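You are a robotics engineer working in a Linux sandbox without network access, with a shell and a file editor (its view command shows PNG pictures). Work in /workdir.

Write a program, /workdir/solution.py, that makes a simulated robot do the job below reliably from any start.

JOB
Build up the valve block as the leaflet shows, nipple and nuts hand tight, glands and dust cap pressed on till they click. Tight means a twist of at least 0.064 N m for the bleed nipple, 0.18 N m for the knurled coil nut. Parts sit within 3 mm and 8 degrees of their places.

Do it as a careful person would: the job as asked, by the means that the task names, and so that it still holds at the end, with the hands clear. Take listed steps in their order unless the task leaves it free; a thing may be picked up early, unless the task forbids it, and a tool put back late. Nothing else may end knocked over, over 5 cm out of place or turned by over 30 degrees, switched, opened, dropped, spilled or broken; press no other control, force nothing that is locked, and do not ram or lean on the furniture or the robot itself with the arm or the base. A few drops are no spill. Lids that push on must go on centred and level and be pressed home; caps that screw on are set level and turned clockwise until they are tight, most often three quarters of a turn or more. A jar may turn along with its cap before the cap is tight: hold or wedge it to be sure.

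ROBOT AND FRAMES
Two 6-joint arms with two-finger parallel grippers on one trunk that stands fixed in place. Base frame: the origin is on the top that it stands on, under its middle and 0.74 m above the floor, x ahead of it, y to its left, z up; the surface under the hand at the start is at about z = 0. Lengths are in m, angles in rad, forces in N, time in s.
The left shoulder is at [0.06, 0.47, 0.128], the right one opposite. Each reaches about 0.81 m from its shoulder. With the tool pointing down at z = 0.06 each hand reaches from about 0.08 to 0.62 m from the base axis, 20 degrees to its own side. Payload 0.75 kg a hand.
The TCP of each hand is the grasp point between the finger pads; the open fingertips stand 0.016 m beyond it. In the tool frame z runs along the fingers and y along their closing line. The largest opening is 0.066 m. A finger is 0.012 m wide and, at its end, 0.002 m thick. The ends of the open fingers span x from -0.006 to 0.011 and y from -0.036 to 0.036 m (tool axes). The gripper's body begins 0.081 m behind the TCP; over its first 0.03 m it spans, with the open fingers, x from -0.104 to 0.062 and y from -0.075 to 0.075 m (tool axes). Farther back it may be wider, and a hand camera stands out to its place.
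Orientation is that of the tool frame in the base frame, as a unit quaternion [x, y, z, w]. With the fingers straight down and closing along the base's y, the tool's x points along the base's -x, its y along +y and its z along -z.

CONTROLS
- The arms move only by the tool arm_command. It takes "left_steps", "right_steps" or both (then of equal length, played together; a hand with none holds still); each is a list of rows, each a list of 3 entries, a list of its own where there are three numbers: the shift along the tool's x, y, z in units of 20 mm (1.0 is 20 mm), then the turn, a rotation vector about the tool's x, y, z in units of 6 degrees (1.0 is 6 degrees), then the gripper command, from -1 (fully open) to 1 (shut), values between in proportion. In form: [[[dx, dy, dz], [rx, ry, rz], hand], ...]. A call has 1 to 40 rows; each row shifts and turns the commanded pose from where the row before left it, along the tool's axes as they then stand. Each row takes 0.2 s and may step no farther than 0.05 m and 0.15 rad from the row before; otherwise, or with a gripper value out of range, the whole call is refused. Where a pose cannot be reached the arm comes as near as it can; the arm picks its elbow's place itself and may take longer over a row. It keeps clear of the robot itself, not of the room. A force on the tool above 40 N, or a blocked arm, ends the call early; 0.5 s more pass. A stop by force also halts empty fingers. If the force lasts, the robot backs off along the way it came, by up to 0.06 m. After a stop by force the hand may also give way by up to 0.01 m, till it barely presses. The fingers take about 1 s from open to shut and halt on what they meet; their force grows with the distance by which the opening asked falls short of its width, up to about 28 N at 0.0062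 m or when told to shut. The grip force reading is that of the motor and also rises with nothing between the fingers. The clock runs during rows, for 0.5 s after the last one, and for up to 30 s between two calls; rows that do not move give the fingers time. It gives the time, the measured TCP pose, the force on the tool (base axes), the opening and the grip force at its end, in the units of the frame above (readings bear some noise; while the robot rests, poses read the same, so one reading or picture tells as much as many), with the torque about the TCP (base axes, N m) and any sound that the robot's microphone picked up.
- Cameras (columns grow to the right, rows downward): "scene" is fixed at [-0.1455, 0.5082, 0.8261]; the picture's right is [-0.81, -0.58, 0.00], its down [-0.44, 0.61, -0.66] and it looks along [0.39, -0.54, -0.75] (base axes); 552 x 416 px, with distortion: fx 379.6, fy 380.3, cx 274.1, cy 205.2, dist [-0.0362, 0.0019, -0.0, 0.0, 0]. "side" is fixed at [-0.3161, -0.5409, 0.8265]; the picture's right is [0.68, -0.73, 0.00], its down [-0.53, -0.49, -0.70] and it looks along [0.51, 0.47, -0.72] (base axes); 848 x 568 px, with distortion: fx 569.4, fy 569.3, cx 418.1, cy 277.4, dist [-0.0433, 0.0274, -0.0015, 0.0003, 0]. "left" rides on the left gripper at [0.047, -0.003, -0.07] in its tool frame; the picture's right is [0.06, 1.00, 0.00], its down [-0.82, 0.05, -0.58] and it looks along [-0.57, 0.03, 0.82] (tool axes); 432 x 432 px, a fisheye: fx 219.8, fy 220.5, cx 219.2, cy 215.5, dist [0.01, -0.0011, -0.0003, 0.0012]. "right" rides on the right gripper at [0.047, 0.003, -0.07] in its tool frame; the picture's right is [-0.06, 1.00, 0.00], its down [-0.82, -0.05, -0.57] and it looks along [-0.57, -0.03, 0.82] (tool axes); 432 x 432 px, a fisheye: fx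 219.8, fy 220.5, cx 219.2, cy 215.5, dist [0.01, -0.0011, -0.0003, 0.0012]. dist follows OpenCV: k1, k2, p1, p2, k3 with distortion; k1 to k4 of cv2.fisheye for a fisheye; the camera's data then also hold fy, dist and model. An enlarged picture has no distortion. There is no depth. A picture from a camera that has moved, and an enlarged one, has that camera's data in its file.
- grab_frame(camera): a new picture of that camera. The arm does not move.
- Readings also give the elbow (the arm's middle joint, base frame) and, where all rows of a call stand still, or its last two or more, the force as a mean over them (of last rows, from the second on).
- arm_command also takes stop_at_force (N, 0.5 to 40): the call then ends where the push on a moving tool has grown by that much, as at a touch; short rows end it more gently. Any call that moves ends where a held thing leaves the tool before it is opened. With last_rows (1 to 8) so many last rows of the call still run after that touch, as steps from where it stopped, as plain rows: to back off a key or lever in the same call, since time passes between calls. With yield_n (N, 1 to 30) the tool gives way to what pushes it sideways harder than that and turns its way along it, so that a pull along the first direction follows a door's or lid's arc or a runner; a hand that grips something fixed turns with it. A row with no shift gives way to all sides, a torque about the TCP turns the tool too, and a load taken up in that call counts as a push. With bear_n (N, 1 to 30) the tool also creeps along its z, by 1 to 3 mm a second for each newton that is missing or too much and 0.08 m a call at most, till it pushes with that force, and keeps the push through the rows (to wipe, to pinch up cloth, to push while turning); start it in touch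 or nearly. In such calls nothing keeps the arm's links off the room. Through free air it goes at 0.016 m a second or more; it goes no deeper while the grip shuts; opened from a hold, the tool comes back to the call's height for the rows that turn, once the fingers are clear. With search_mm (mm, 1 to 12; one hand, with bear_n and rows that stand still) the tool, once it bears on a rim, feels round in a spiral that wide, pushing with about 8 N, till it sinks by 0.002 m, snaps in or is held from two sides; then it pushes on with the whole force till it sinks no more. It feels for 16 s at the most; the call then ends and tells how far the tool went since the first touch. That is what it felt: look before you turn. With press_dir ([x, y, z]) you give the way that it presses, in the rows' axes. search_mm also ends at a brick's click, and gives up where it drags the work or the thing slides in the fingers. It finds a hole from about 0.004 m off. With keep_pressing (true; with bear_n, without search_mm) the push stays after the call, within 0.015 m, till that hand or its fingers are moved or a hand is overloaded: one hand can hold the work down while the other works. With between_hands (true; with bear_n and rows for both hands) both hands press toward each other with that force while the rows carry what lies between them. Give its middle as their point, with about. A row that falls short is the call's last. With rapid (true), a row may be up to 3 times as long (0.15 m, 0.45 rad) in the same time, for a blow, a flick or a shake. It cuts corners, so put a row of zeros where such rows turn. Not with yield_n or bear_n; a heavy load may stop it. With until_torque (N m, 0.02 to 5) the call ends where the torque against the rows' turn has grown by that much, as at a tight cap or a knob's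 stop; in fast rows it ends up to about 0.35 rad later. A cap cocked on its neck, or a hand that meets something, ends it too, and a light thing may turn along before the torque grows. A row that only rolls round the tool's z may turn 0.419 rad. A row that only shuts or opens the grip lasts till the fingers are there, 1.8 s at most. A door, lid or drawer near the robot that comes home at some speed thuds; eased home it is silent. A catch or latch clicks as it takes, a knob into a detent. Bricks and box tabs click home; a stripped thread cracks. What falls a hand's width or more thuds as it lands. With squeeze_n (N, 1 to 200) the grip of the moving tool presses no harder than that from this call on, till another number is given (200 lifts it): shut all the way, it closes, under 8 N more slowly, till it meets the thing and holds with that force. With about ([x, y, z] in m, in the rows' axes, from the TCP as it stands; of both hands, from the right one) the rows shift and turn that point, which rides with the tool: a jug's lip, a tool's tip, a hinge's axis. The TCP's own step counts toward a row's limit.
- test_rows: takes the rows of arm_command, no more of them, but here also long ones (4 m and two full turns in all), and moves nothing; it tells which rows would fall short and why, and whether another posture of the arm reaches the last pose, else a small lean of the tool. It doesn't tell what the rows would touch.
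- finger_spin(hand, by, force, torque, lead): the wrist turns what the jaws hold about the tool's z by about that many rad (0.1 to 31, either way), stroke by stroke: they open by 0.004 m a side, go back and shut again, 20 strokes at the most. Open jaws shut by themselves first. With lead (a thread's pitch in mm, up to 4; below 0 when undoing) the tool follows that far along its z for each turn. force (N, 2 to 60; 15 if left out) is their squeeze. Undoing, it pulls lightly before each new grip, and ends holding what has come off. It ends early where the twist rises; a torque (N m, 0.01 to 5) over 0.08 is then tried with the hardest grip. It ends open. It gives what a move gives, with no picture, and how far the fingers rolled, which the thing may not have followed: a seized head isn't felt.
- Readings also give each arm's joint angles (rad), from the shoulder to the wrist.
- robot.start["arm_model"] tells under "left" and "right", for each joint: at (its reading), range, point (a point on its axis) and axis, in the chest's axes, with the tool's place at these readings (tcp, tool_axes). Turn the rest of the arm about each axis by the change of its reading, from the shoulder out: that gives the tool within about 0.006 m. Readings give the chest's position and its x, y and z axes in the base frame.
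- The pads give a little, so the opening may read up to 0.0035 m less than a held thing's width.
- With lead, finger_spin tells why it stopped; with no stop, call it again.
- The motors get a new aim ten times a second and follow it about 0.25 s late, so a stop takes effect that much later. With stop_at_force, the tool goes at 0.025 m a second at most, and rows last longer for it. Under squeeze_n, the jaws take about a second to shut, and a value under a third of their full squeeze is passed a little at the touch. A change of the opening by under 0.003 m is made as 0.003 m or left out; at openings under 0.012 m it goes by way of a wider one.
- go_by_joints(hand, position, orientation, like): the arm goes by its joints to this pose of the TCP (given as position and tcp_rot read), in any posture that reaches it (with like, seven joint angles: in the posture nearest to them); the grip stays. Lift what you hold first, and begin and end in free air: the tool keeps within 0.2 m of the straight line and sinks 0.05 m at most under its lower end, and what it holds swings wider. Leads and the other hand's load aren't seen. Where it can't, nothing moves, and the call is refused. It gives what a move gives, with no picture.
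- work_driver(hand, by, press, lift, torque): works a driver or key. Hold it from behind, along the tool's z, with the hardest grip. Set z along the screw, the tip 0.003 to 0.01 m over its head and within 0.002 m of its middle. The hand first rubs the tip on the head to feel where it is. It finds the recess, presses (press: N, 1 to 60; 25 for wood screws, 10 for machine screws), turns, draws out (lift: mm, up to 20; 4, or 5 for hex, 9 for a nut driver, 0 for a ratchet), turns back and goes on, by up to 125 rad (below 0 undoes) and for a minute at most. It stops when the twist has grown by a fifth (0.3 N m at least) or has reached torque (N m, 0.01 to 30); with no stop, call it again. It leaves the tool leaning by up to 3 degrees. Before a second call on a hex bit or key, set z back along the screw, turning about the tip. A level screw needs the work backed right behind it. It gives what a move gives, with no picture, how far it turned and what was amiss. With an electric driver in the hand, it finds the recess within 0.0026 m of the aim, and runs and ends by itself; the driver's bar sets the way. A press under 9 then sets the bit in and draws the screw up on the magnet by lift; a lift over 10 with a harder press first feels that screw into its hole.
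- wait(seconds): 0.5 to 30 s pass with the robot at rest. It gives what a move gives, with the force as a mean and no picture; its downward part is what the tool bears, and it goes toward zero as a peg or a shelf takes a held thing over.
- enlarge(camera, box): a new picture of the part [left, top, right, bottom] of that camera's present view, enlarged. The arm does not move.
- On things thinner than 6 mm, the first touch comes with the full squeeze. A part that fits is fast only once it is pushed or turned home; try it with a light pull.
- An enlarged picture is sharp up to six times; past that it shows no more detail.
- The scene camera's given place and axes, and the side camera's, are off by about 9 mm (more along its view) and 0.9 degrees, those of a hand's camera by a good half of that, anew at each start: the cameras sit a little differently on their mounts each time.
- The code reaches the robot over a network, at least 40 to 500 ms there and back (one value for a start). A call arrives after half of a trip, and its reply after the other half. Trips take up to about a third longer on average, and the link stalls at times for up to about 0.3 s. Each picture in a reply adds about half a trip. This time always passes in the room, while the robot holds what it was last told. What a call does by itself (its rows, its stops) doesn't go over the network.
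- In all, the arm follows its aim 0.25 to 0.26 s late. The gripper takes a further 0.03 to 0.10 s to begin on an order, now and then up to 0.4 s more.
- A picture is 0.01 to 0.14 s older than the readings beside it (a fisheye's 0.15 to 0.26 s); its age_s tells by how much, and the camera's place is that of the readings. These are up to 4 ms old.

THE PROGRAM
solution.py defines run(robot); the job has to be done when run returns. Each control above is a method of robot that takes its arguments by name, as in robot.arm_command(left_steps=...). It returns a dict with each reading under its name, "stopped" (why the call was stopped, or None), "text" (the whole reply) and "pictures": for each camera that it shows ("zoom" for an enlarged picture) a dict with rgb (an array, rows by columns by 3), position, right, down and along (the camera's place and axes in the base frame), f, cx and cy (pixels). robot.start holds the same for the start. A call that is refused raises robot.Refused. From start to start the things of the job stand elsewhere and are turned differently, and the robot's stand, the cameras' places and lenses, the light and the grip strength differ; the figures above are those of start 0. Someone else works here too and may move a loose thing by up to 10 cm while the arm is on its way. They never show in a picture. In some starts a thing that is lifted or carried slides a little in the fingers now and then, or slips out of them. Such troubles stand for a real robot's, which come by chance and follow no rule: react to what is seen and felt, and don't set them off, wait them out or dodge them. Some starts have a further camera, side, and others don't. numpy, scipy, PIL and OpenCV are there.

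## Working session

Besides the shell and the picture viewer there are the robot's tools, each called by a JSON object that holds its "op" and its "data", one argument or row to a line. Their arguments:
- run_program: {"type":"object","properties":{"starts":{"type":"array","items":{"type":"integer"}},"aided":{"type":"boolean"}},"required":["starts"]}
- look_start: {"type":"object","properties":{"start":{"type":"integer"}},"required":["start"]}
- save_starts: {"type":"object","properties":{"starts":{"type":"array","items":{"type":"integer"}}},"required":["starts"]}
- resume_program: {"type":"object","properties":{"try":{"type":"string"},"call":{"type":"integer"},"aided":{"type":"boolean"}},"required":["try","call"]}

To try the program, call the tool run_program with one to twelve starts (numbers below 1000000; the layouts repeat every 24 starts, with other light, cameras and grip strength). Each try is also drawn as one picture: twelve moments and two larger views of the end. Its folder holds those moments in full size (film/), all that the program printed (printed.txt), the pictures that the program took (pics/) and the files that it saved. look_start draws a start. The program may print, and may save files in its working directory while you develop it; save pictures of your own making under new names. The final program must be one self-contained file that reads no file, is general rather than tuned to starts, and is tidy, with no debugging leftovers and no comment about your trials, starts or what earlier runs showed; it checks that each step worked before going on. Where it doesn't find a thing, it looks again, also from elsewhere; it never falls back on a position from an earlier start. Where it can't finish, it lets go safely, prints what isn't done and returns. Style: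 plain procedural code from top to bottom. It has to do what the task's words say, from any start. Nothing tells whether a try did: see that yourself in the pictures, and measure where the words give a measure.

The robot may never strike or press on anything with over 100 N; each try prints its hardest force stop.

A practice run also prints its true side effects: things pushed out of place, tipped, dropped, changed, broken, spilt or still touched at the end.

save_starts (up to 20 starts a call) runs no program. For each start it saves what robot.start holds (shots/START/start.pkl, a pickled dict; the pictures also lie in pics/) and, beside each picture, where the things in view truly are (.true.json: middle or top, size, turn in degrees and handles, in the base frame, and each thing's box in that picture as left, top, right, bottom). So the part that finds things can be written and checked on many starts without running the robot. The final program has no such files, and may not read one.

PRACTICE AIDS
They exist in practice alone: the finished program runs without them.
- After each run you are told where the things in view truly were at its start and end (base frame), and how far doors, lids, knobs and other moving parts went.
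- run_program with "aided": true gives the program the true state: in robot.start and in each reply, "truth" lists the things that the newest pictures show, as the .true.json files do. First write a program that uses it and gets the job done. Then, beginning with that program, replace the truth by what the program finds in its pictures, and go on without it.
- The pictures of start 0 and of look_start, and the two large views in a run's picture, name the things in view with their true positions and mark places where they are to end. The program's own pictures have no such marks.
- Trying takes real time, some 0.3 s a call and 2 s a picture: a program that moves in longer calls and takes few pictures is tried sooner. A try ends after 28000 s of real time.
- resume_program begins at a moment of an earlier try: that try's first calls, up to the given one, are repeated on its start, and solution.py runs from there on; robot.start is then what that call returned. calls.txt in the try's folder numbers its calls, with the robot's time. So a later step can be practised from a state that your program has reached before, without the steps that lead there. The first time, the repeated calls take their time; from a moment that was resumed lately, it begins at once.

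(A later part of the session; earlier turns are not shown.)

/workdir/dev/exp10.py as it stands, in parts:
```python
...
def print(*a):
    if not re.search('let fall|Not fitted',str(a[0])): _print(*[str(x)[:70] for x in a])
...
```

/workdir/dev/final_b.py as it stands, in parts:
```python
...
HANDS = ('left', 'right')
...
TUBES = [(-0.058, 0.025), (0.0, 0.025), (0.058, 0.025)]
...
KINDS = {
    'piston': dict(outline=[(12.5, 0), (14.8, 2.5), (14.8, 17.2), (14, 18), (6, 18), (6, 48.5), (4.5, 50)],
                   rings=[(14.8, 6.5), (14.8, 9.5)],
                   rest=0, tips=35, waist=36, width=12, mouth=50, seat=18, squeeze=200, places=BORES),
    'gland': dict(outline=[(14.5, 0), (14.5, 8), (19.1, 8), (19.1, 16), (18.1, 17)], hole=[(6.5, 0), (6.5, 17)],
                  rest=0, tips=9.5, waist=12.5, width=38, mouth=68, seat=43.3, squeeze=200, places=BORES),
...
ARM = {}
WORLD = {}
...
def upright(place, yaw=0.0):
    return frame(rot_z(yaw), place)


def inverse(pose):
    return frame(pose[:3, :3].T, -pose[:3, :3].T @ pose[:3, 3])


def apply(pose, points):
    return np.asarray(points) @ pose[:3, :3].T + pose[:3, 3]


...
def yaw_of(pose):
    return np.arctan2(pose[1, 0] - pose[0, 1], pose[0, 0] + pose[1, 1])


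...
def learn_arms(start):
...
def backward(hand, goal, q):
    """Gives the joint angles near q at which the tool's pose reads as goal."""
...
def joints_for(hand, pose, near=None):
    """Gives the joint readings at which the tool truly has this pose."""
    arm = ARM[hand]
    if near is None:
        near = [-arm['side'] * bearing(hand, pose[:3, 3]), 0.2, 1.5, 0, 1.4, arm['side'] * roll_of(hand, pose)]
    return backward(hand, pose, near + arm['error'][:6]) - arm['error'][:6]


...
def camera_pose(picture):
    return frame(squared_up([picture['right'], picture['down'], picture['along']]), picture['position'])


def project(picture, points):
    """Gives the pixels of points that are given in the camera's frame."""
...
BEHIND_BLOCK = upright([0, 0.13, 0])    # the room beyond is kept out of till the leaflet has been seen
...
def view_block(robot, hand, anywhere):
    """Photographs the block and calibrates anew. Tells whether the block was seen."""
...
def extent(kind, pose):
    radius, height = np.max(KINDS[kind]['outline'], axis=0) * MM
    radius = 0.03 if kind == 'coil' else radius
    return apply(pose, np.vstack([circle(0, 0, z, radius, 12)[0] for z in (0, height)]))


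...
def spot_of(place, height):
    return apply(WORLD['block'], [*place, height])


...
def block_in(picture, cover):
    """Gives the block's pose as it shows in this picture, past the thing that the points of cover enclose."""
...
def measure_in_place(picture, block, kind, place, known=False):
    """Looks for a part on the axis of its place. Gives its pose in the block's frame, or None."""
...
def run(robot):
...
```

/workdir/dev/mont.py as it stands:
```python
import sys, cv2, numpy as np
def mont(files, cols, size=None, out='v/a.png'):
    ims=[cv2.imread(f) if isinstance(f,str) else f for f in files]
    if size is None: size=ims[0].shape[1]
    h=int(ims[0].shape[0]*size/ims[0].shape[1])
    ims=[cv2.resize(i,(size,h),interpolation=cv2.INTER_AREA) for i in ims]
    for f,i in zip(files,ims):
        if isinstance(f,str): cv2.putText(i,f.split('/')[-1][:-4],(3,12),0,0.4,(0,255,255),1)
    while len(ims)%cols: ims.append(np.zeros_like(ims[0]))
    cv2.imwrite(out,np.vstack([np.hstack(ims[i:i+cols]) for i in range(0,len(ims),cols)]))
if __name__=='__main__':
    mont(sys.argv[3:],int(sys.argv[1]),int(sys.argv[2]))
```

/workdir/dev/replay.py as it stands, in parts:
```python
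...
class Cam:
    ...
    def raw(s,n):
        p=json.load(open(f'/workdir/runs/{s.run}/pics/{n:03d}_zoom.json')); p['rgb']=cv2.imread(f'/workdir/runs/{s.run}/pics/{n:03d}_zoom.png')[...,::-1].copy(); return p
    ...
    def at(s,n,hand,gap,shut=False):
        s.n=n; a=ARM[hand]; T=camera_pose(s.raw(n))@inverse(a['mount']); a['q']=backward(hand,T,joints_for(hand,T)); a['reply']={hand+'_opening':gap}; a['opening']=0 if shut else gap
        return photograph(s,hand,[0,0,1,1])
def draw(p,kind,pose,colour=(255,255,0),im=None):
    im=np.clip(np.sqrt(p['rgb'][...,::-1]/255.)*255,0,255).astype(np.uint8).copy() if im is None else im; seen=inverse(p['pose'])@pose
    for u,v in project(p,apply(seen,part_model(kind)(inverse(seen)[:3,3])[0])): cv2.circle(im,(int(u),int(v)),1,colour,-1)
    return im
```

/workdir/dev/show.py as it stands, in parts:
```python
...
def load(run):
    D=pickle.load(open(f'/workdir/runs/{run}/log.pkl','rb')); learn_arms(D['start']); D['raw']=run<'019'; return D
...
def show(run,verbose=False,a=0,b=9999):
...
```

{"op": "run_program", "data": {
  "starts": [14,15,16,17]
}}

```text
start 14: the program ran to its end; ended at 1703 s after 1002 calls; force stops 0; side effects: none; picture: runs/029_start14/film.png
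truly, at the start (base frame, m): piston middle [0.306, -0.023, 0.025], turned 73.0 degrees; piston middle [0.199, -0.149, 0.025], turned 117.0 degrees; valve plunger middle [-0.019, -0.236, 0.035], turned 63.0 degrees; coil seal middle [-0.007, 0.098, 0.033], turned 91.0 degrees; solenoid coil middle [0.169, 0.163, 0.02], turned 66.0 degrees; valve plunger middle [-0.001, -0.2, 0.035], turned 63.0 degrees; coil seal middle [-0.008, 0.154, 0.033], turned 91.0 degrees; solenoid coil middle [0.161, 0.243, 0.02], turned 75.0 degrees; valve plunger middle [0.017, -0.165, 0.035], turned 63.0 degrees; coil seal middle [-0.009, 0.21, 0.033], turned 91.0 degrees; solenoid coil middle [0.16, 0.329, 0.02], turned 83.0 degrees; piston gland middle [0.228, -0.086, 0.009], turned 59.0 degrees; piston gland middle [0.108, -0.162, 0.009], turned 81.0 degrees; bleed nipple middle [0.036, -0.129, 0.037], turned 63.0 degrees; dust cap middle [0.23, -0.194, 0.008], turned 86.0 degrees; knurled coil nut middle [0.222, 0.07, 0.011], turned 55.0 degrees
truly, at the end (base frame, m): piston middle [0.15, -0.041, 0.043], turned 59.0 degrees; piston middle [0.15, 0.013, 0.043], turned 118.0 degrees; valve plunger middle [0.1, 0.073, 0.089], turned 53.0 degrees; coil seal middle [0.1, 0.073, 0.052], turned -1.0 degrees; solenoid coil middle [0.096, 0.073, 0.075], turned 90.0 degrees; valve plunger middle [0.1, 0.015, 0.089], turned 53.0 degrees; coil seal middle [0.1, 0.015, 0.052], turned 149.0 degrees; solenoid coil middle [0.095, -0.043, 0.075], turned 92.0 degrees; valve plunger middle [0.1, -0.043, 0.089], turned 68.0 degrees; coil seal middle [0.1, -0.043, 0.052], turned 59.0 degrees; solenoid coil middle [0.095, 0.014, 0.075], turned 92.0 degrees; piston gland middle [0.15, -0.041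, 0.052], turned 104.0 degrees; piston gland middle [0.15, 0.013, 0.052], turned 58.0 degrees; bleed nipple middle [0.15, 0.071, 0.057], turned 60.0 degrees; dust cap middle [0.15, 0.071, 0.07], turned 65.0 degrees; knurled coil nut middle [0.1, 0.073, 0.106], turned -152.0 degrees
All parts are fitted.

start 15: the program ran to its end; ended at 1967 s after 1100 calls; force stops 0; side effects: none; picture: runs/029_start15/film.png
truly, at the start (base frame, m): piston middle [0.076, 0.18, 0.025], turned -60.0 degrees; piston middle [0.118, 0.305, 0.025], turned -83.0 degrees; valve plunger middle [0.264, 0.194, 0.035], turned -76.0 degrees; coil seal middle [0.251, -0.179, 0.033], turned -94.0 degrees; solenoid coil middle [0.066, -0.112, 0.02], turned -69.0 degrees; valve plunger middle [0.274, 0.155, 0.035], turned -76.0 degrees; coil seal middle [0.248, -0.235, 0.033], turned -94.0 degrees; solenoid coil middle [0.148, -0.184, 0.02], turned -108.0 degrees; valve plunger middle [0.284, 0.116, 0.035], turned -76.0 degrees; coil seal middle [0.244, -0.291, 0.033], turned -94.0 degrees; solenoid coil middle [0.114, -0.304, 0.02], turned -69.0 degrees; piston gland middle [0.107, 0.094, 0.009], turned -78.0 degrees; piston gland middle [0.18, 0.14, 0.009], turned -97.0 degrees; bleed nipple middle [0.294, 0.078, 0.037], turned -76.0 degrees; dust cap middle [0.192, 0.198, 0.008], turned -109.0 degrees; knurled coil nut middle [-0.035, -0.091, 0.011], turned -90.0 degrees
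truly, at the end (base frame, m): piston middle [0.15, 0.041, 0.043], turned 14.0 degrees; piston middle [0.15, -0.013, 0.043], turned -141.0 degrees; valve plunger middle [0.2, -0.073, 0.089], turned -86.0 degrees; coil seal middle [0.2, 0.043, 0.052], turned -111.0 degrees; solenoid coil middle [0.206, -0.072, 0.075], turned -89.0 degrees; valve plunger middle [0.2, 0.043, 0.089], turned -91.0 degrees; coil seal middle [0.2, -0.015, 0.052], turned -156.0 degrees; solenoid coil middle [0.205, -0.015, 0.075], turned -90.0 degrees; valve plunger middle [0.2, -0.015, 0.089], turned -85.0 degrees; coil seal middle [0.2, -0.073, 0.052], turned -98.0 degrees; solenoid coil middle [0.205, 0.044, 0.075], turned -89.0 degrees; piston gland middle [0.15, -0.013, 0.052], turned -91.0 degrees; piston gland middle [0.15, 0.041, 0.052], turned -114.0 degrees; bleed nipple middle [0.15, -0.071, 0.057], turned -120.0 degrees; dust cap middle [0.15, -0.071, 0.07], turned -138.0 degrees; knurled coil nut middle [0.2, -0.073, 0.106], turned -11.0 degrees
gland: it has been moved
coil: stopped in row 6 (right hand): the held thing left the tool; the commanded pose is now the measured one
All parts are fitted.

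start 16: the program ran to its end; ended at 2144 s after 1008 calls; force stops 0; side effects: none; picture: runs/029_start16/film.png
truly, at the start (base frame, m): piston middle [0.032, 0.204, 0.025], turned -53.0 degrees; piston middle [-0.006, 0.323, 0.025], turned -53.0 degrees; valve plunger middle [0.303, 0.411, 0.035], turned -88.0 degrees; coil seal middle [0.307, -0.076, 0.033], turned -99.0 degrees; solenoid coil middle [0.197, -0.089, 0.02], turned -73.0 degrees; valve plunger middle [0.304, 0.372, 0.035], turned -88.0 degrees; coil seal middle [0.297, -0.131, 0.033], turned -99.0 degrees; solenoid coil middle [0.093, -0.035, 0.02], turned -89.0 degrees; valve plunger middle [0.306, 0.332, 0.035], turned -88.0 degrees; coil seal middle [0.288, -0.186, 0.033], turned -99.0 degrees; solenoid coil middle [0.18, -0.209, 0.02], turned -106.0 degrees; piston gland middle [0.168, 0.248, 0.009], turned -104.0 degrees; piston gland middle [0.182, 0.339, 0.009], turned -92.0 degrees; bleed nipple middle [0.307, 0.292, 0.037], turned -88.0 degrees; dust cap middle [0.101, 0.304, 0.008], turned -54.0 degrees; knurled coil nut middle [0.093, -0.098, 0.011], turned -77.0 degrees
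truly, at the end (base frame, m): piston middle [0.15, 0.087, 0.043], turned 37.0 degrees; piston middle [0.15, 0.141, 0.043], turned 51.0 degrees; valve plunger middle [0.2, 0.027, 0.089], turned -148.0 degrees; coil seal middle [0.2, 0.143, 0.052], turned -132.0 degrees; solenoid coil middle [0.205, 0.144, 0.075], turned -90.0 degrees; valve plunger middle [0.2, 0.143, 0.089], turned -130.0 degrees; coil seal middle [0.2, 0.085, 0.052], turned 60.0 degrees; solenoid coil middle [0.205, 0.028, 0.075], turned -92.0 degrees; valve plunger middle [0.2, 0.085, 0.089], turned -131.0 degrees; coil seal middle [0.2, 0.026, 0.052], turned -147.0 degrees; solenoid coil middle [0.205, 0.084, 0.075], turned -90.0 degrees; piston gland middle [0.15, 0.087, 0.052], turned -44.0 degrees; piston gland middle [0.15, 0.141, 0.052], turned -151.0 degrees; bleed nipple middle [0.15, 0.029, 0.057], turned 179.0 degrees; dust cap middle [0.15, 0.029, 0.07], turned -6.0 degrees; knurled coil nut middle [0.2, 0.143, 0.106], turned 119.0 degrees
All parts are fitted.

start 17: the program ran to its end; ended at 1863 s after 1035 calls; force stops 2, the hardest at 46 N; side effects: none; picture: runs/029_start17/film.png
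truly, at the start (base frame, m): piston middle [0.288, -0.148, 0.025], turned 96.0 degrees; piston middle [0.203, -0.106, 0.025], turned 84.0 degrees; valve plunger middle [0.043, -0.218, 0.035], turned 107.0 degrees; coil seal middle [0.062, 0.205, 0.033], turned 107.0 degrees; solenoid coil middle [0.023, 0.122, 0.02], turned 45.0 degrees; valve plunger middle [0.031, -0.18, 0.035], turned 107.0 degrees; coil seal middle [0.046, 0.259, 0.033], turned 107.0 degrees; solenoid coil middle [0.163, 0.217, 0.02], turned 76.0 degrees; valve plunger middle [0.02, -0.141, 0.035], turned 107.0 degrees; coil seal middle [0.029, 0.312, 0.033], turned 107.0 degrees; solenoid coil middle [0.188, 0.341, 0.02], turned 86.0 degrees; piston gland middle [0.211, -0.181, 0.009], turned 69.0 degrees; piston gland middle [0.155, -0.286, 0.009], turned 123.0 degrees; bleed nipple middle [0.008, -0.103, 0.037], turned 107.0 degrees; dust cap middle [0.094, -0.308, 0.008], turned 122.0 degrees; knurled coil nut middle [0.223, 0.115, 0.011], turned 121.0 degrees
truly, at the end (base frame, m): piston middle [0.15, 0.013, 0.043], turned 97.0 degrees; piston middle [0.15, -0.041, 0.043], turned -64.0 degrees; valve plunger middle [0.1, 0.015, 0.089], turned 104.0 degrees; coil seal middle [0.1, 0.014, 0.053], turned 153.0 degrees; solenoid coil middle [0.094, 0.073, 0.075], turned 90.0 degrees; coil seal middle [0.1, -0.043, 0.052], turned 58.0 degrees; solenoid coil middle [0.095, -0.044, 0.075], turned 88.0 degrees; valve plunger middle [0.1, 0.073, 0.089], turned 108.0 degrees; coil seal middle [0.1, 0.074, 0.053], turned 150.0 degrees; solenoid coil middle [0.096, 0.015, 0.075], turned 94.0 degrees; piston gland middle [0.15, -0.041, 0.052], turned 88.0 degrees; piston gland middle [0.15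, 0.013, 0.052], turned 109.0 degrees; bleed nipple middle [0.15, 0.071, 0.057], turned 180.0 degrees; dust cap middle [0.15, 0.071, 0.07], turned 98.0 degrees; knurled coil nut middle [0.223, 0.115, 0.011], turned 121.0 degrees; knurled coil nut middle [0.313, 0.28, 0.011], turned 125.0 degrees
nut: it is not where it seemed to lie
nut: stopped in row 12 (right hand): the held thing left the tool; the commanded pose is now the measured one
nut: stopped in row 2 (right hand): the held thing left the tool; the commanded pose is now the measured one
nut: it is not where it seemed to lie
nut: stopped in row 1 (right hand): the force on the tool passed its limit at 46 N (the readings are from after the stop); the commanded pose is now the measured one
nut: stopped in row 4 (right hand): the held thing left the tool; the commanded pose is now the measured one
nut: it is not where it seemed to lie
nut: stopped in row 9 (right hand): the force on the tool passed its limit at 41 N (the readings are from after the stop); the commanded pose is now the measured one
Giving up: the nut could not be fitted
Not fitted: nut, nut, nut.
```

View /workdir/runs/029_start17/film.png

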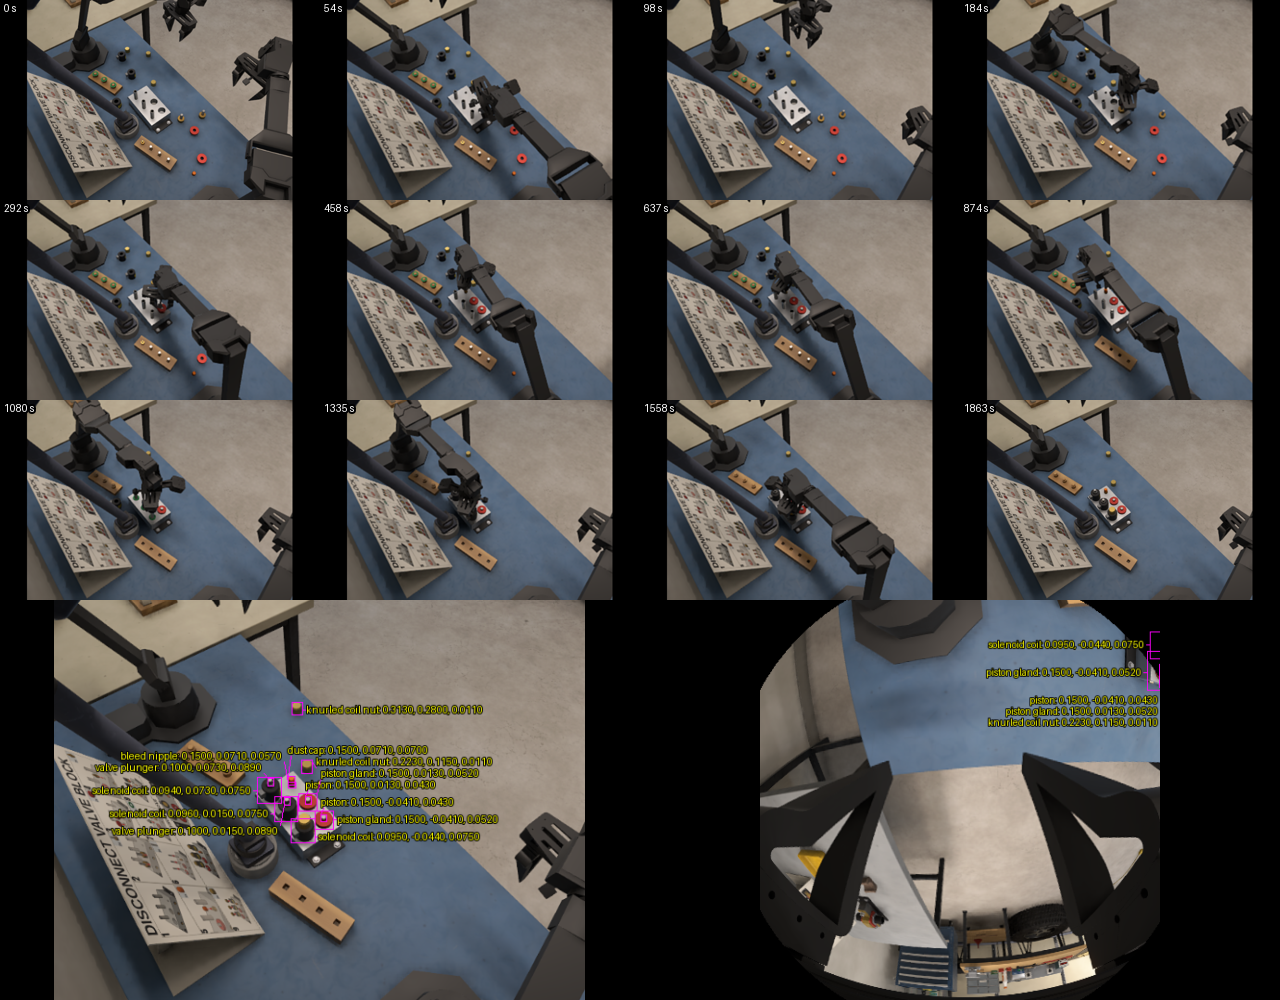

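```bash
cd /workdir; ls runs/029_start17 runs/029_start17/pics | head -20; ls runs/029_start17/pics | wc -l; sed -n 1,3p runs/029_start17/calls.txt | cut -c1-400; cat dev/replay.py; cat t76.py | head -30
```

```text
runs/029_start17:
calls.txt
film
film.png
pics
printed.txt
solution.py

runs/029_start17/pics:
000_left.json
000_left.png
000_right.json
000_right.png
000_scene.json
000_scene.png
000_side.json
000_side.png
006_zoom.json
006_zoom.png
008_zoom.json
344
1 0.9 s go_by_joints
2 1.7 s go_by_joints
3 4.0 s arm_command
"""replay helpers for clean runs: pictures from pics/, state from a logged twin"""
import sys,json; sys.path.insert(0,'/workdir/dev')
from show import *
import show
from mont import mont
class Cam:
    def __init__(s,run): s.run=run; s.n=None
    def raw(s,n):
        p=json.load(open(f'/workdir/runs/{s.run}/pics/{n:03d}_zoom.json')); p['rgb']=cv2.imread(f'/workdir/runs/{s.run}/pics/{n:03d}_zoom.png')[...,::-1].copy(); return p
    def enlarge(s,camera,box): return dict(pictures=dict(zoom=s.raw(s.n)))
    def at(s,n,hand,gap,shut=False):
        s.n=n; a=ARM[hand]; T=camera_pose(s.raw(n))@inverse(a['mount']); a['q']=backward(hand,T,joints_for(hand,T)); a['reply']={hand+'_opening':gap}; a['opening']=0 if shut else gap
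        return photograph(s,hand,[0,0,1,1])
def draw(p,kind,pose,colour=(255,255,0),im=None):
    im=np.clip(np.sqrt(p['rgb'][...,::-1]/255.)*255,0,255).astype(np.uint8).copy() if im is None else im; seen=inverse(p['pose'])@pose
    for u,v in project(p,apply(seen,part_model(kind)(inverse(seen)[:3,3])[0])): cv2.circle(im,(int(u),int(v)),1,colour,-1)
    return im
import sys; sys.path.insert(0,'dev')
from replay import *
D=load('025_start171'); c=[l['call'] for l in D['log'] if l['what']=='state' and l['tag']=='seal'][-1]; state_at(D,c)
WORLD['fitted']+=[('coil',TUBES[0]),('coil',TUBES[1])]
R=Cam('024_start171'); hand='left'; kind='coil'; N={}
show.LOG=[]; show.note=lambda w,**k: (N.update({w:k}),show.LOG.append(k))
p=R.at(740,hand,.05); pose,share=measure(p,kind,np.array([.169,.251,0]),1.,90); print(pose[:3,3]*1000,np.degrees(yaw_of(pose)),share)
part=dict(kind=kind,pose=upright([*pose[:2,3],0],yaw_of(pose)),ground=0.)
R.at(744,hand,.05); T=true_tool(hand); print('tool',T[:3,3]*1000,np.degrees(heading_of(T)),T[:3,2])
lean=min(LEANS,key=lambda l:np.abs(tool_axes(heading_of(T),l)-T[:3,:3]).sum()); print('lean',lean)
held=inverse(grasp_pose(part,heading_of(T),lean))@part['pose']; I=[]
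for n in (749,764,779,795,810,825):
    p=R.at(n,hand,.036,True); before=held; held=look_at_held(R,hand,kind,held); W=true_tool(hand)@held
    print(n,'held',held[:3,3]*1000,'axis',held[:3,2].round(3).tolist(),'share %.2f'%N['held']['share'],'foot',(apply(inverse(WORLD['block']),W[:3,3])-[*TUBES[2],0])*1000,'tilt %.1f'%np.degrees(tilt_of(W)),'q',ARM[hand]['q'].round(2).tolist())
    I.append(draw(p,kind,W,im=draw(p,kind,true_tool(hand)@before,(0,0,255))))
    p=R.at(n+1,hand,.036,True); b=block_in(p,extent(kind,true_tool(hand)@held)); print('     block %.2f'%N['block']['share'],N['block']['change'][:3,3]*1000)
mont(I,3,520)
```

```bash
cd /workdir && awk '$1>=770' runs/029_start17/calls.txt | grep -n -v arm_command | awk '{printf "%s:%s:%s ", $1,$2,substr($4,1,4)}' | sed 's/[0-9]*:\([0-9]*\):/\1:/g' | cut -c1-3000; echo; cat runs/029_start17/printed.txt | tail -12 | cut -c1-200; cat dev/mont.py
```

```text
790:1431.5:go_b 803:1452.0:go_b 806:1456.6:go_b 807:1456.8:enla 809:1461.8:go_b 810:1461.9:enla 812:1465.0:enla 814:1467.1:enla 816:1469.3:enla 818:1471.5:enla 820:1475.8:enla 822:1479.6:enla 825:1484.2:enla 827:1486.4:enla 829:1488.5:enla 831:1490.8:enla 833:1495.1:enla 835:1498.7:enla 837:1509.9:enla 839:1511.6:enla 841:1513.4:enla 842:1514.3:go_b 847:1523.5:go_b 848:1523.7:enla 857:1543.3:go_b 859:1545.4:go_b 860:1545.5:enla 872:1566.0:go_b 874:1568.2:go_b 875:1568.3:enla 877:1573.3:enla 879:1575.4:enla 881:1577.6:enla 883:1579.7:enla 885:1581.8:enla 887:1584.6:enla 890:1590.0:enla 892:1592.1:enla 894:1594.4:enla 896:1596.6:enla 898:1598.5:enla 900:1601.3:enla 903:1614.6:enla 905:1619.2:enla 907:1624.1:enla 908:1625.1:go_b 913:1634.8:go_b 914:1635.0:enla 924:1651.8:go_b 926:1653.8:go_b 927:1654.0:enla 941:1686.4:go_b 943:1688.4:go_b 944:1688.5:enla 946:1691.5:enla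 948:1693.6:enla 950:1695.9:enla 952:1698.1:enla 954:1700.0:enla 956:1702.4:enla 959:1708.0:enla 961:1710.2:enla 963:1712.5:enla 965:1714.6:enla 967:1716.7:enla 969:1719.1:enla 972:1732.2:enla 974:1737.6:enla 976:1742.8:enla 977:1743.7:go_b 982:1753.2:go_b 983:1753.4:enla 993:1773.8:go_b 1005:1801.2:go_b 1017:1828.4:go_b 1028:1852.8:go_b 1030:1855.1:go_b 1031:1855.3:enla 

nut: it is not where it seemed to lie
nut: stopped in row 12 (right hand): the held thing left the tool; the commanded pose is now the measured one
nut: stopped in row 2 (right hand): the held thing left the tool; the commanded pose is now the measured one
nut: it is not where it seemed to lie
nut: stopped in row 1 (right hand): the force on the tool passed its limit at 46 N (the readings are from after the stop); the commanded pose is now the measured one
nut: stopped in row 4 (right hand): the held thing left the tool; the commanded pose is now the measured one
nut: it is not where it seemed to lie
nut: stopped in row 9 (right hand): the force on the tool passed its limit at 41 N (the readings are from after the stop); the commanded pose is now the measured one
Giving up: the nut could not be fitted
Not fitted: nut, nut, nut.
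import sys, cv2, numpy as np
def mont(files, cols, size=None, out='v/a.png'):
    ims=[cv2.imread(f) if isinstance(f,str) else f for f in files]
    if size is None: size=ims[0].shape[1]
    h=int(ims[0].shape[0]*size/ims[0].shape[1])
    ims=[cv2.resize(i,(size,h),interpolation=cv2.INTER_AREA) for i in ims]
    for f,i in zip(files,ims):
        if isinstance(f,str): cv2.putText(i,f.split('/')[-1][:-4],(3,12),0,0.4,(0,255,255),1)
    while len(ims)%cols: ims.append(np.zeros_like(ims[0]))
    cv2.imwrite(out,np.vstack([np.hstack(ims[i:i+cols]) for i in range(0,len(ims),cols)]))
if __name__=='__main__':
    mont(sys.argv[3:],int(sys.argv[1]),int(sys.argv[2]))
```

```bash
cd /workdir && awk '$1>=735 && $1<=810' runs/029_start17/calls.txt | awk '{printf "%s:%s:%s ", $1,$2,substr($4,1,4)}'; echo; cd runs/029_start17/pics; L=$(ls *_zoom.png | awk -F_ '($1>=745 && $1<=810) || $1==837 || $1==848 || $1==860|| $1==875|| $1==914|| $1==927|| $1==944|| $1==983|| $1==1031' | sort -n); echo $L; cd /workdir; python3 dev/mont.py 5 400 $(for f in $L; do echo runs/029_start17/pics/$f; done)
```

```text
735:1332.6:arm_ 736:1334.9:arm_ 737:1336.1:arm_ 738:1337.2:arm_ 739:1338.0:go_b 740:1339.1:arm_ 741:1347.8:arm_ 742:1348.7:arm_ 743:1349.8:arm_ 744:1351.0:arm_ 745:1352.1:arm_ 746:1356.2:arm_ 747:1360.3:arm_ 748:1362.8:arm_ 749:1363.8:arm_ 750:1364.9:arm_ 751:1365.8:go_b 752:1366.8:arm_ 753:1375.6:arm_ 754:1376.7:arm_ 755:1377.7:arm_ 756:1378.8:arm_ 757:1379.9:arm_ 758:1384.0:arm_ 759:1388.1:arm_ 760:1390.4:arm_ 761:1391.5:arm_ 762:1392.5:arm_ 763:1393.4:go_b 764:1394.4:arm_ 765:1403.3:arm_ 766:1404.3:arm_ 767:1405.4:arm_ 768:1406.5:arm_ 769:1410.8:arm_ 770:1413.1:arm_ 771:1414.0:arm_ 772:1414.9:arm_ 773:1415.8:arm_ 774:1416.7:arm_ 775:1417.6:arm_ 776:1418.5:arm_ 777:1419.6:arm_ 778:1420.4:arm_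 779:1421.3:arm_ 780:1422.2:arm_ 781:1423.1:arm_ 782:1424.0:arm_ 783:1424.8:arm_ 784:1425.7:arm_ 785:1426.6:arm_ 786:1427.7:arm_ 787:1428.5:arm_ 788:1429.6:arm_ 789:1430.7:arm_ 790:1431.5:go_b 791:1432.6:arm_ 792:1441.3:arm_ 793:1442.2:arm_ 794:1443.3:arm_ 795:1444.5:arm_ 796:1445.4:arm_ 797:1446.4:arm_ 798:1447.2:arm_ 799:1448.1:arm_ 800:1449.0:arm_ 801:1450.0:arm_ 802:1451.1:arm_ 803:1452.0:go_b 804:1453.9:arm_ 805:1455.7:arm_ 806:1456.6:go_b 807:1456.8:enla 808:1460.9:arm_ 809:1461.8:go_b 810:1461.9:enla 
750_zoom.png 755_zoom.png 759_zoom.png 765_zoom.png 766_zoom.png 783_zoom.png 875_zoom.png 944_zoom.png 1031_zoom.png
```

View /workdir/v/a.png

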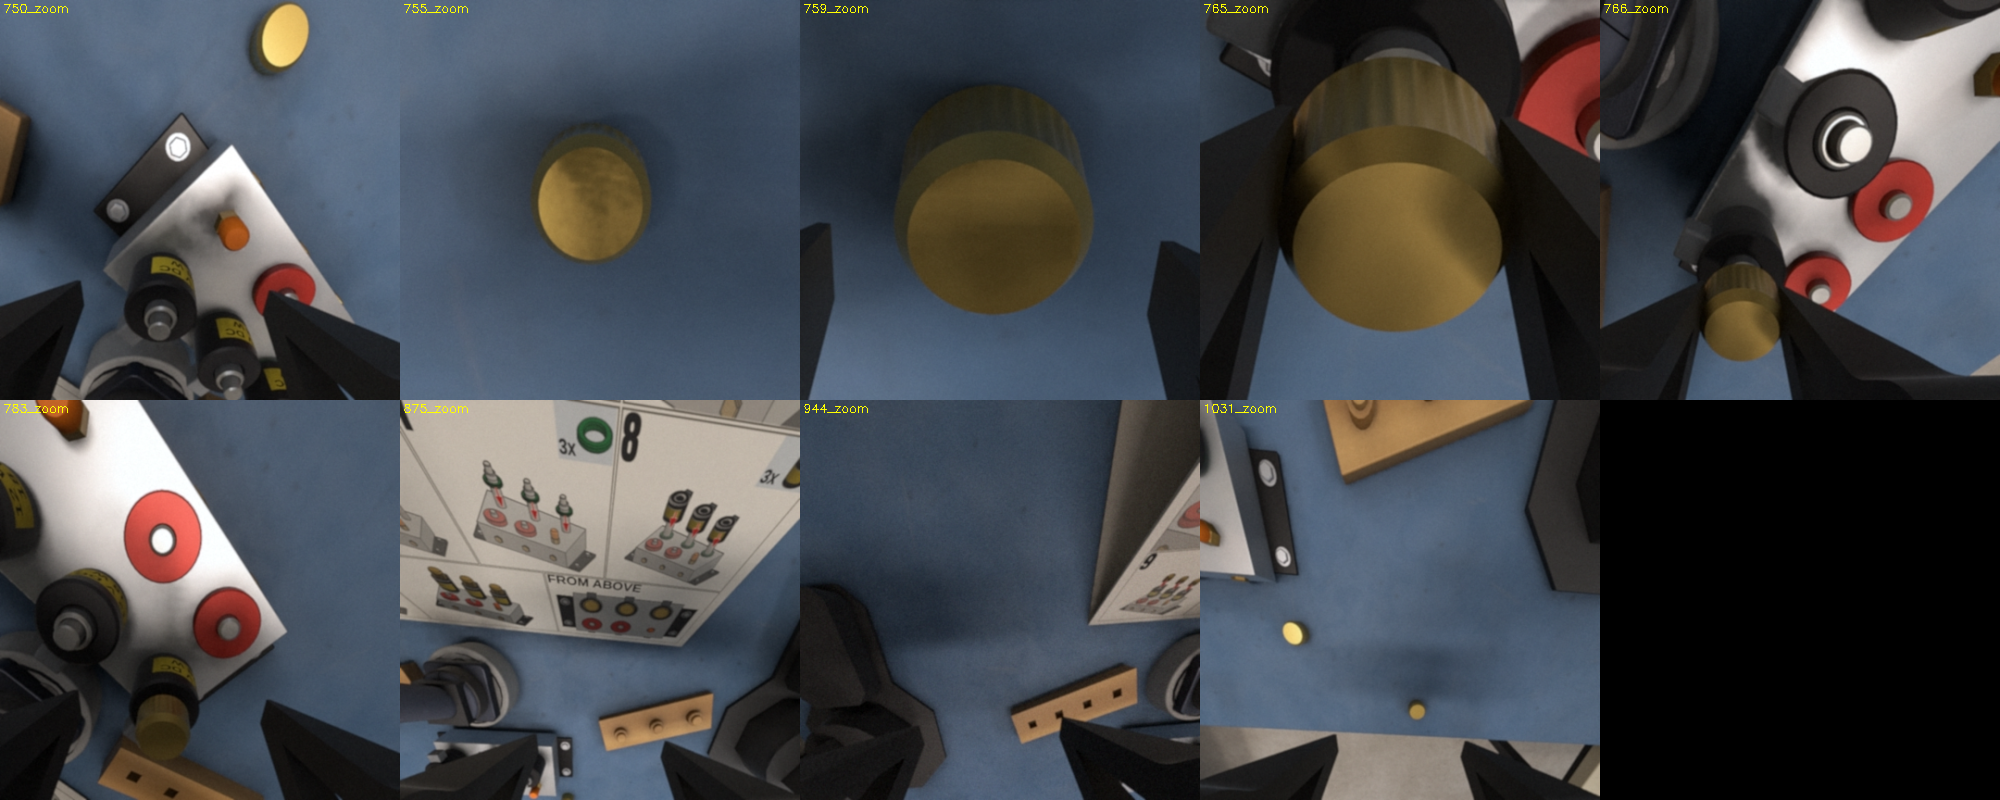

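```bash
cd /workdir/runs/029_start17/pics; ls *_zoom.png | awk -F_ '$1>=783{print $1}' | sort -n | tr '\n' ' '; cd /workdir; python3 - <<'EOF'
import glob,sys
sys.path.insert(0,'dev')
from mont import mont
N=sorted(int(f.split('/')[-1].split('_')[0]) for f in glob.glob('runs/029_start17/pics/*_zoom.png'))
C=[int(l.split()[0]) for l in open('runs/029_start17/calls.txt') if 'enlarge' in l]
print(len(N),len(C)); M=dict(zip(C,N))
want=[807,810,837,839,841,848,860,875,914,927,944,983,1031]
print([(c,M[c]) for c in want])
mont(['runs/029_start17/pics/%03d_zoom.png'%M[c] for c in want],5,400)
EOF
```

```text
783 866 869 871 873 875 877 879 882 885 887 889 891 893 895 897 899 901 908 920 936 938 940 942 944 946 948 951 953 955 957 959 961 964 966 968 975 989 1006 1008 1010 1012 1014 1016 1018 1021 1023 1025 1027 1029 1031 1035 1037 1039 1046 1095 168 168
[(807, 866), (810, 869), (837, 897), (839, 899), (841, 901), (848, 908), (860, 920), (875, 936), (914, 975), (927, 989), (944, 1006), (983, 1046), (1031, 1095)]
```

View /workdir/v/a.png

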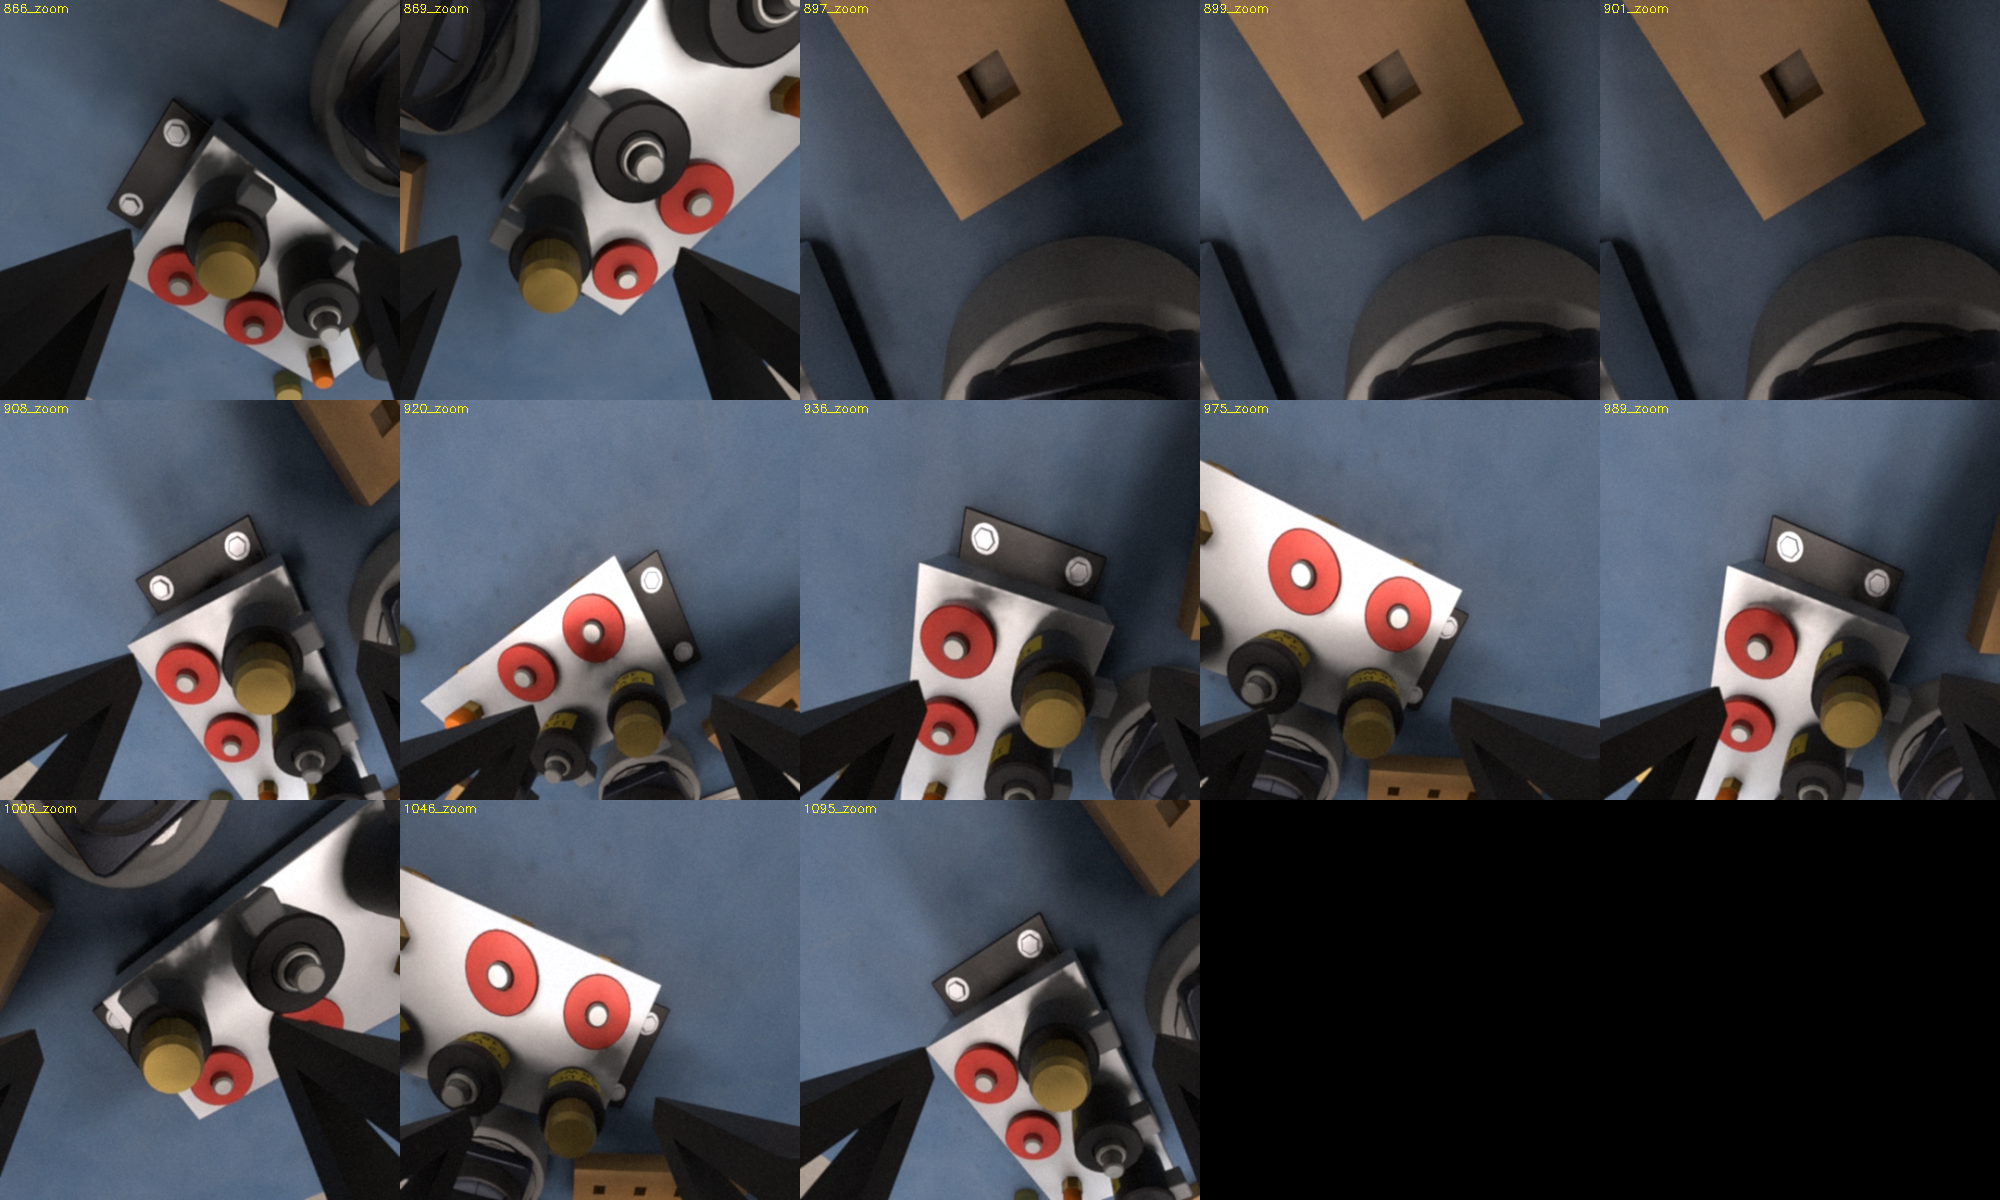

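```bash
cd /workdir && cat > dev/replay2.py <<'EOF'
"""replay a clean run without a twin: calibrate from its own pictures"""
import sys,json,glob; sys.path.insert(0,'/workdir/dev')
from replay import *
import show
def pics(run): return sorted(int(f.split('/')[-1].split('_')[0]) for f in glob.glob(f'/workdir/runs/{run}/pics/*_zoom.png'))
def setup(run,twin='026_start149'):
    D=pickle.load(open(f'/workdir/shots/{run.split("start")[1]}/start.pkl','rb')); learn_arms(D)
    WORLD.clear(); WORLD.update(parts=[],racks=[],decoys=[],used=[],fitted=[],views=[],leaflet=BEHIND_BLOCK,busy='right',kind=None,held=None,clicked=False)
    R=Cam(run); n=0; hand='left'; last=None
    for k in pics(run)[:22]:
        p=R.raw(k); box=p.get('box')
        first=abs(p['f']/ARM['left']['lens']['f']*300/p['rgb'].shape[0]-1)<.25 and abs(p['position'][2]-.3)<.03 and (last is None or n>=7 and hand=='left' and p['position'][1]<0)
        if first and last is not None: hand='right'; n=0
        if p['position'][2]>.29 and not first and n>=7 and hand=='right': break
        R.n=k; a=ARM[hand]; T=camera_pose(p)@inverse(a['mount']); a['q']=backward(hand,T,joints_for(hand,T)); a['reply']={hand+'_opening':.066}
        ok=view_block(R,hand,first); n+=1; last=k
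        print(k,hand,first,ok,np.round(p['position'],2))
    return R
EOF
cat runs/029_start17/pics/006_zoom.json; ls shots | tr '\n' ' '
```

```text
{"position": [0.1543, 0.045, 0.2967], "right": [-0.0571, 0.9983, 0.0074], "down": [0.8184, 0.0425, 0.5731], "along": [0.5718, 0.0388, -0.8195], "f": 100.7, "cx": 215.8, "cy": 215.8, "age_s": 0.166}0 1 10 100 101 102 103 104 105 106 107 11 12 13 2 3 4 48 49 5 50 51 52 53 54 55 56 57 58 59 6 60 61 7 72 73 74 75 76 77 78 79 8 80 81 82 83 84 85 9 96 97 98 99 
```

{"op": "save_starts", "data": {
  "starts": [14,15,16,17]
}}

```text
shots/14: start.pkl, pics/000_scene.true.json, pics/000_right.true.json, pics/000_left.true.json, pics/000_side.true.json
shots/15: start.pkl, pics/000_scene.true.json, pics/000_right.true.json, pics/000_left.true.json, pics/000_side.true.json
shots/16: start.pkl, pics/000_scene.true.json, pics/000_right.true.json, pics/000_left.true.json, pics/000_side.true.json
shots/17: start.pkl, pics/000_scene.true.json, pics/000_right.true.json, pics/000_left.true.json, pics/000_side.true.json
```

```bash
cd /workdir && cat > dev/replay2.py <<'EOF'
"""replay a clean run without a twin: calibrate from its own pictures"""
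import sys,json,glob; sys.path.insert(0,'/workdir/dev')
from replay import *
import show
def pics(run): return sorted(int(f.split('/')[-1].split('_')[0]) for f in glob.glob(f'/workdir/runs/{run}/pics/*_zoom.png'))
def setup(run,verbose=False):
    D=pickle.load(open(f'/workdir/shots/{run.split("start")[1]}/start.pkl','rb')); learn_arms(D)
    WORLD.clear(); WORLD.update(parts=[],racks=[],decoys=[],used=[],fitted=[],views=[],leaflet=BEHIND_BLOCK,busy='right',kind=None,held=None,clicked=False)
    R=Cam(run); hands=iter(HANDS); hand=None
    for k in pics(run)[:24]:
        p=R.raw(k); level=p['along'][0]>.5 and abs(p['along'][1])<.1 and abs(p['along'][2]+.82)<.03
        first=level and abs(p['position'][2]-.297)<.008 and p['f']<125
        if first: hand=next(hands,None)
        elif level and hand=='right' and abs(p['position'][2]-.31)<.02 and len(WORLD['views'])>12: break
        R.n=k; a=ARM[hand]; T=camera_pose(p)@inverse(a['mount']); a['q']=backward(hand,T,joints_for(hand,T)); a['reply']={hand+'_opening':.066}
        ok=view_block(R,hand,first)
        if verbose: print(k,hand,first,ok,p['f'],np.round(p['position'],3).tolist())
    return R
EOF
cat > t92.py <<'EOF'
import sys; sys.path.insert(0,'dev')
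from replay2 import *
R=setup('029_start17'); print(len(WORLD['views']),WORLD['block'][:3,3]*1000,np.degrees(yaw_of(WORLD['block'])))
WORLD['fitted']=[(k,p) for k in list(KINDS)[:-1] for p in KINDS[k]['places']]
N={}; show.note=lambda w,**k: N.update({w:k})
I=[]
for n,hand in [(783,'right'),(866,'right'),(869,'right'),(908,'right'),(920,'right'),(936,'right'),(975,'right'),(989,'right'),(1006,'right'),(1046,'right'),(1095,'right')]:
    p=R.at(n,hand,.066); foot=spot_of(TUBES[0],.095); b=block_in(p,extent('nut',upright(foot))); s=measure_in_place(p,b,'nut',TUBES[0]); l=N['seen']
    print(n,'block %.2f'%N['block']['share'],N['block']['change'][:3,3]*1000,s is not None,'share %.2f colour %.2f match %.2f'%(l['share'],l['colour'],l['match']),'z %.1f'%(l['local'][2,3]*1000))
    im=draw(p,'nut',b@l['local']); u,v=project(p,apply(inverse(p['pose']),[foot]))[0].astype(int); im=cv2.copyMakeBorder(im,100,100,100,100,0); I.append(im[v+20:v+200,u+10:u+190])
mont(I,6,330)
EOF
python3 t92.py
```

```text
20 [123.2  20.7   0. ] 90.26534086848326
783 block 0.13 [0.  0.5 0. ] False share 0.17 colour 0.45 match 0.16 z 104.9
866 block 0.14 [-0.  -0.5  0. ] False share 0.14 colour 0.00 match 0.06 z 97.8
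869 block 0.15 [-0.  -0.2  0. ] False share 0.18 colour 0.03 match 0.11 z 94.8
908 block 0.69 [ 0.9 -0.5  0.1] True share 0.82 colour 1.00 match 1.22 z 95.3
920 block 0.90 [-0.3  0.   0.2] True share 0.81 colour 1.00 match 1.19 z 96.2
936 block 0.80 [0.4 0.1 0.1] True share 0.89 colour 1.00 match 1.34 z 96.8
975 block 0.92 [0.4 0.2 0.1] True share 0.67 colour 1.00 match 1.18 z 95.8
989 block 0.86 [-0.1  0.1  0.1] True share 0.93 colour 1.00 match 1.36 z 97.1
1006 block 0.81 [ 0.2 -0.3  0. ] True share 0.76 colour 1.00 match 1.30 z 93.8
1046 block 0.89 [0.4 0.5 0.1] True share 0.70 colour 1.00 match 1.18 z 95.8
1095 block 0.80 [ 0.8 -0.4  0.2] True share 0.74 colour 1.00 match 1.23 z 95.4
```

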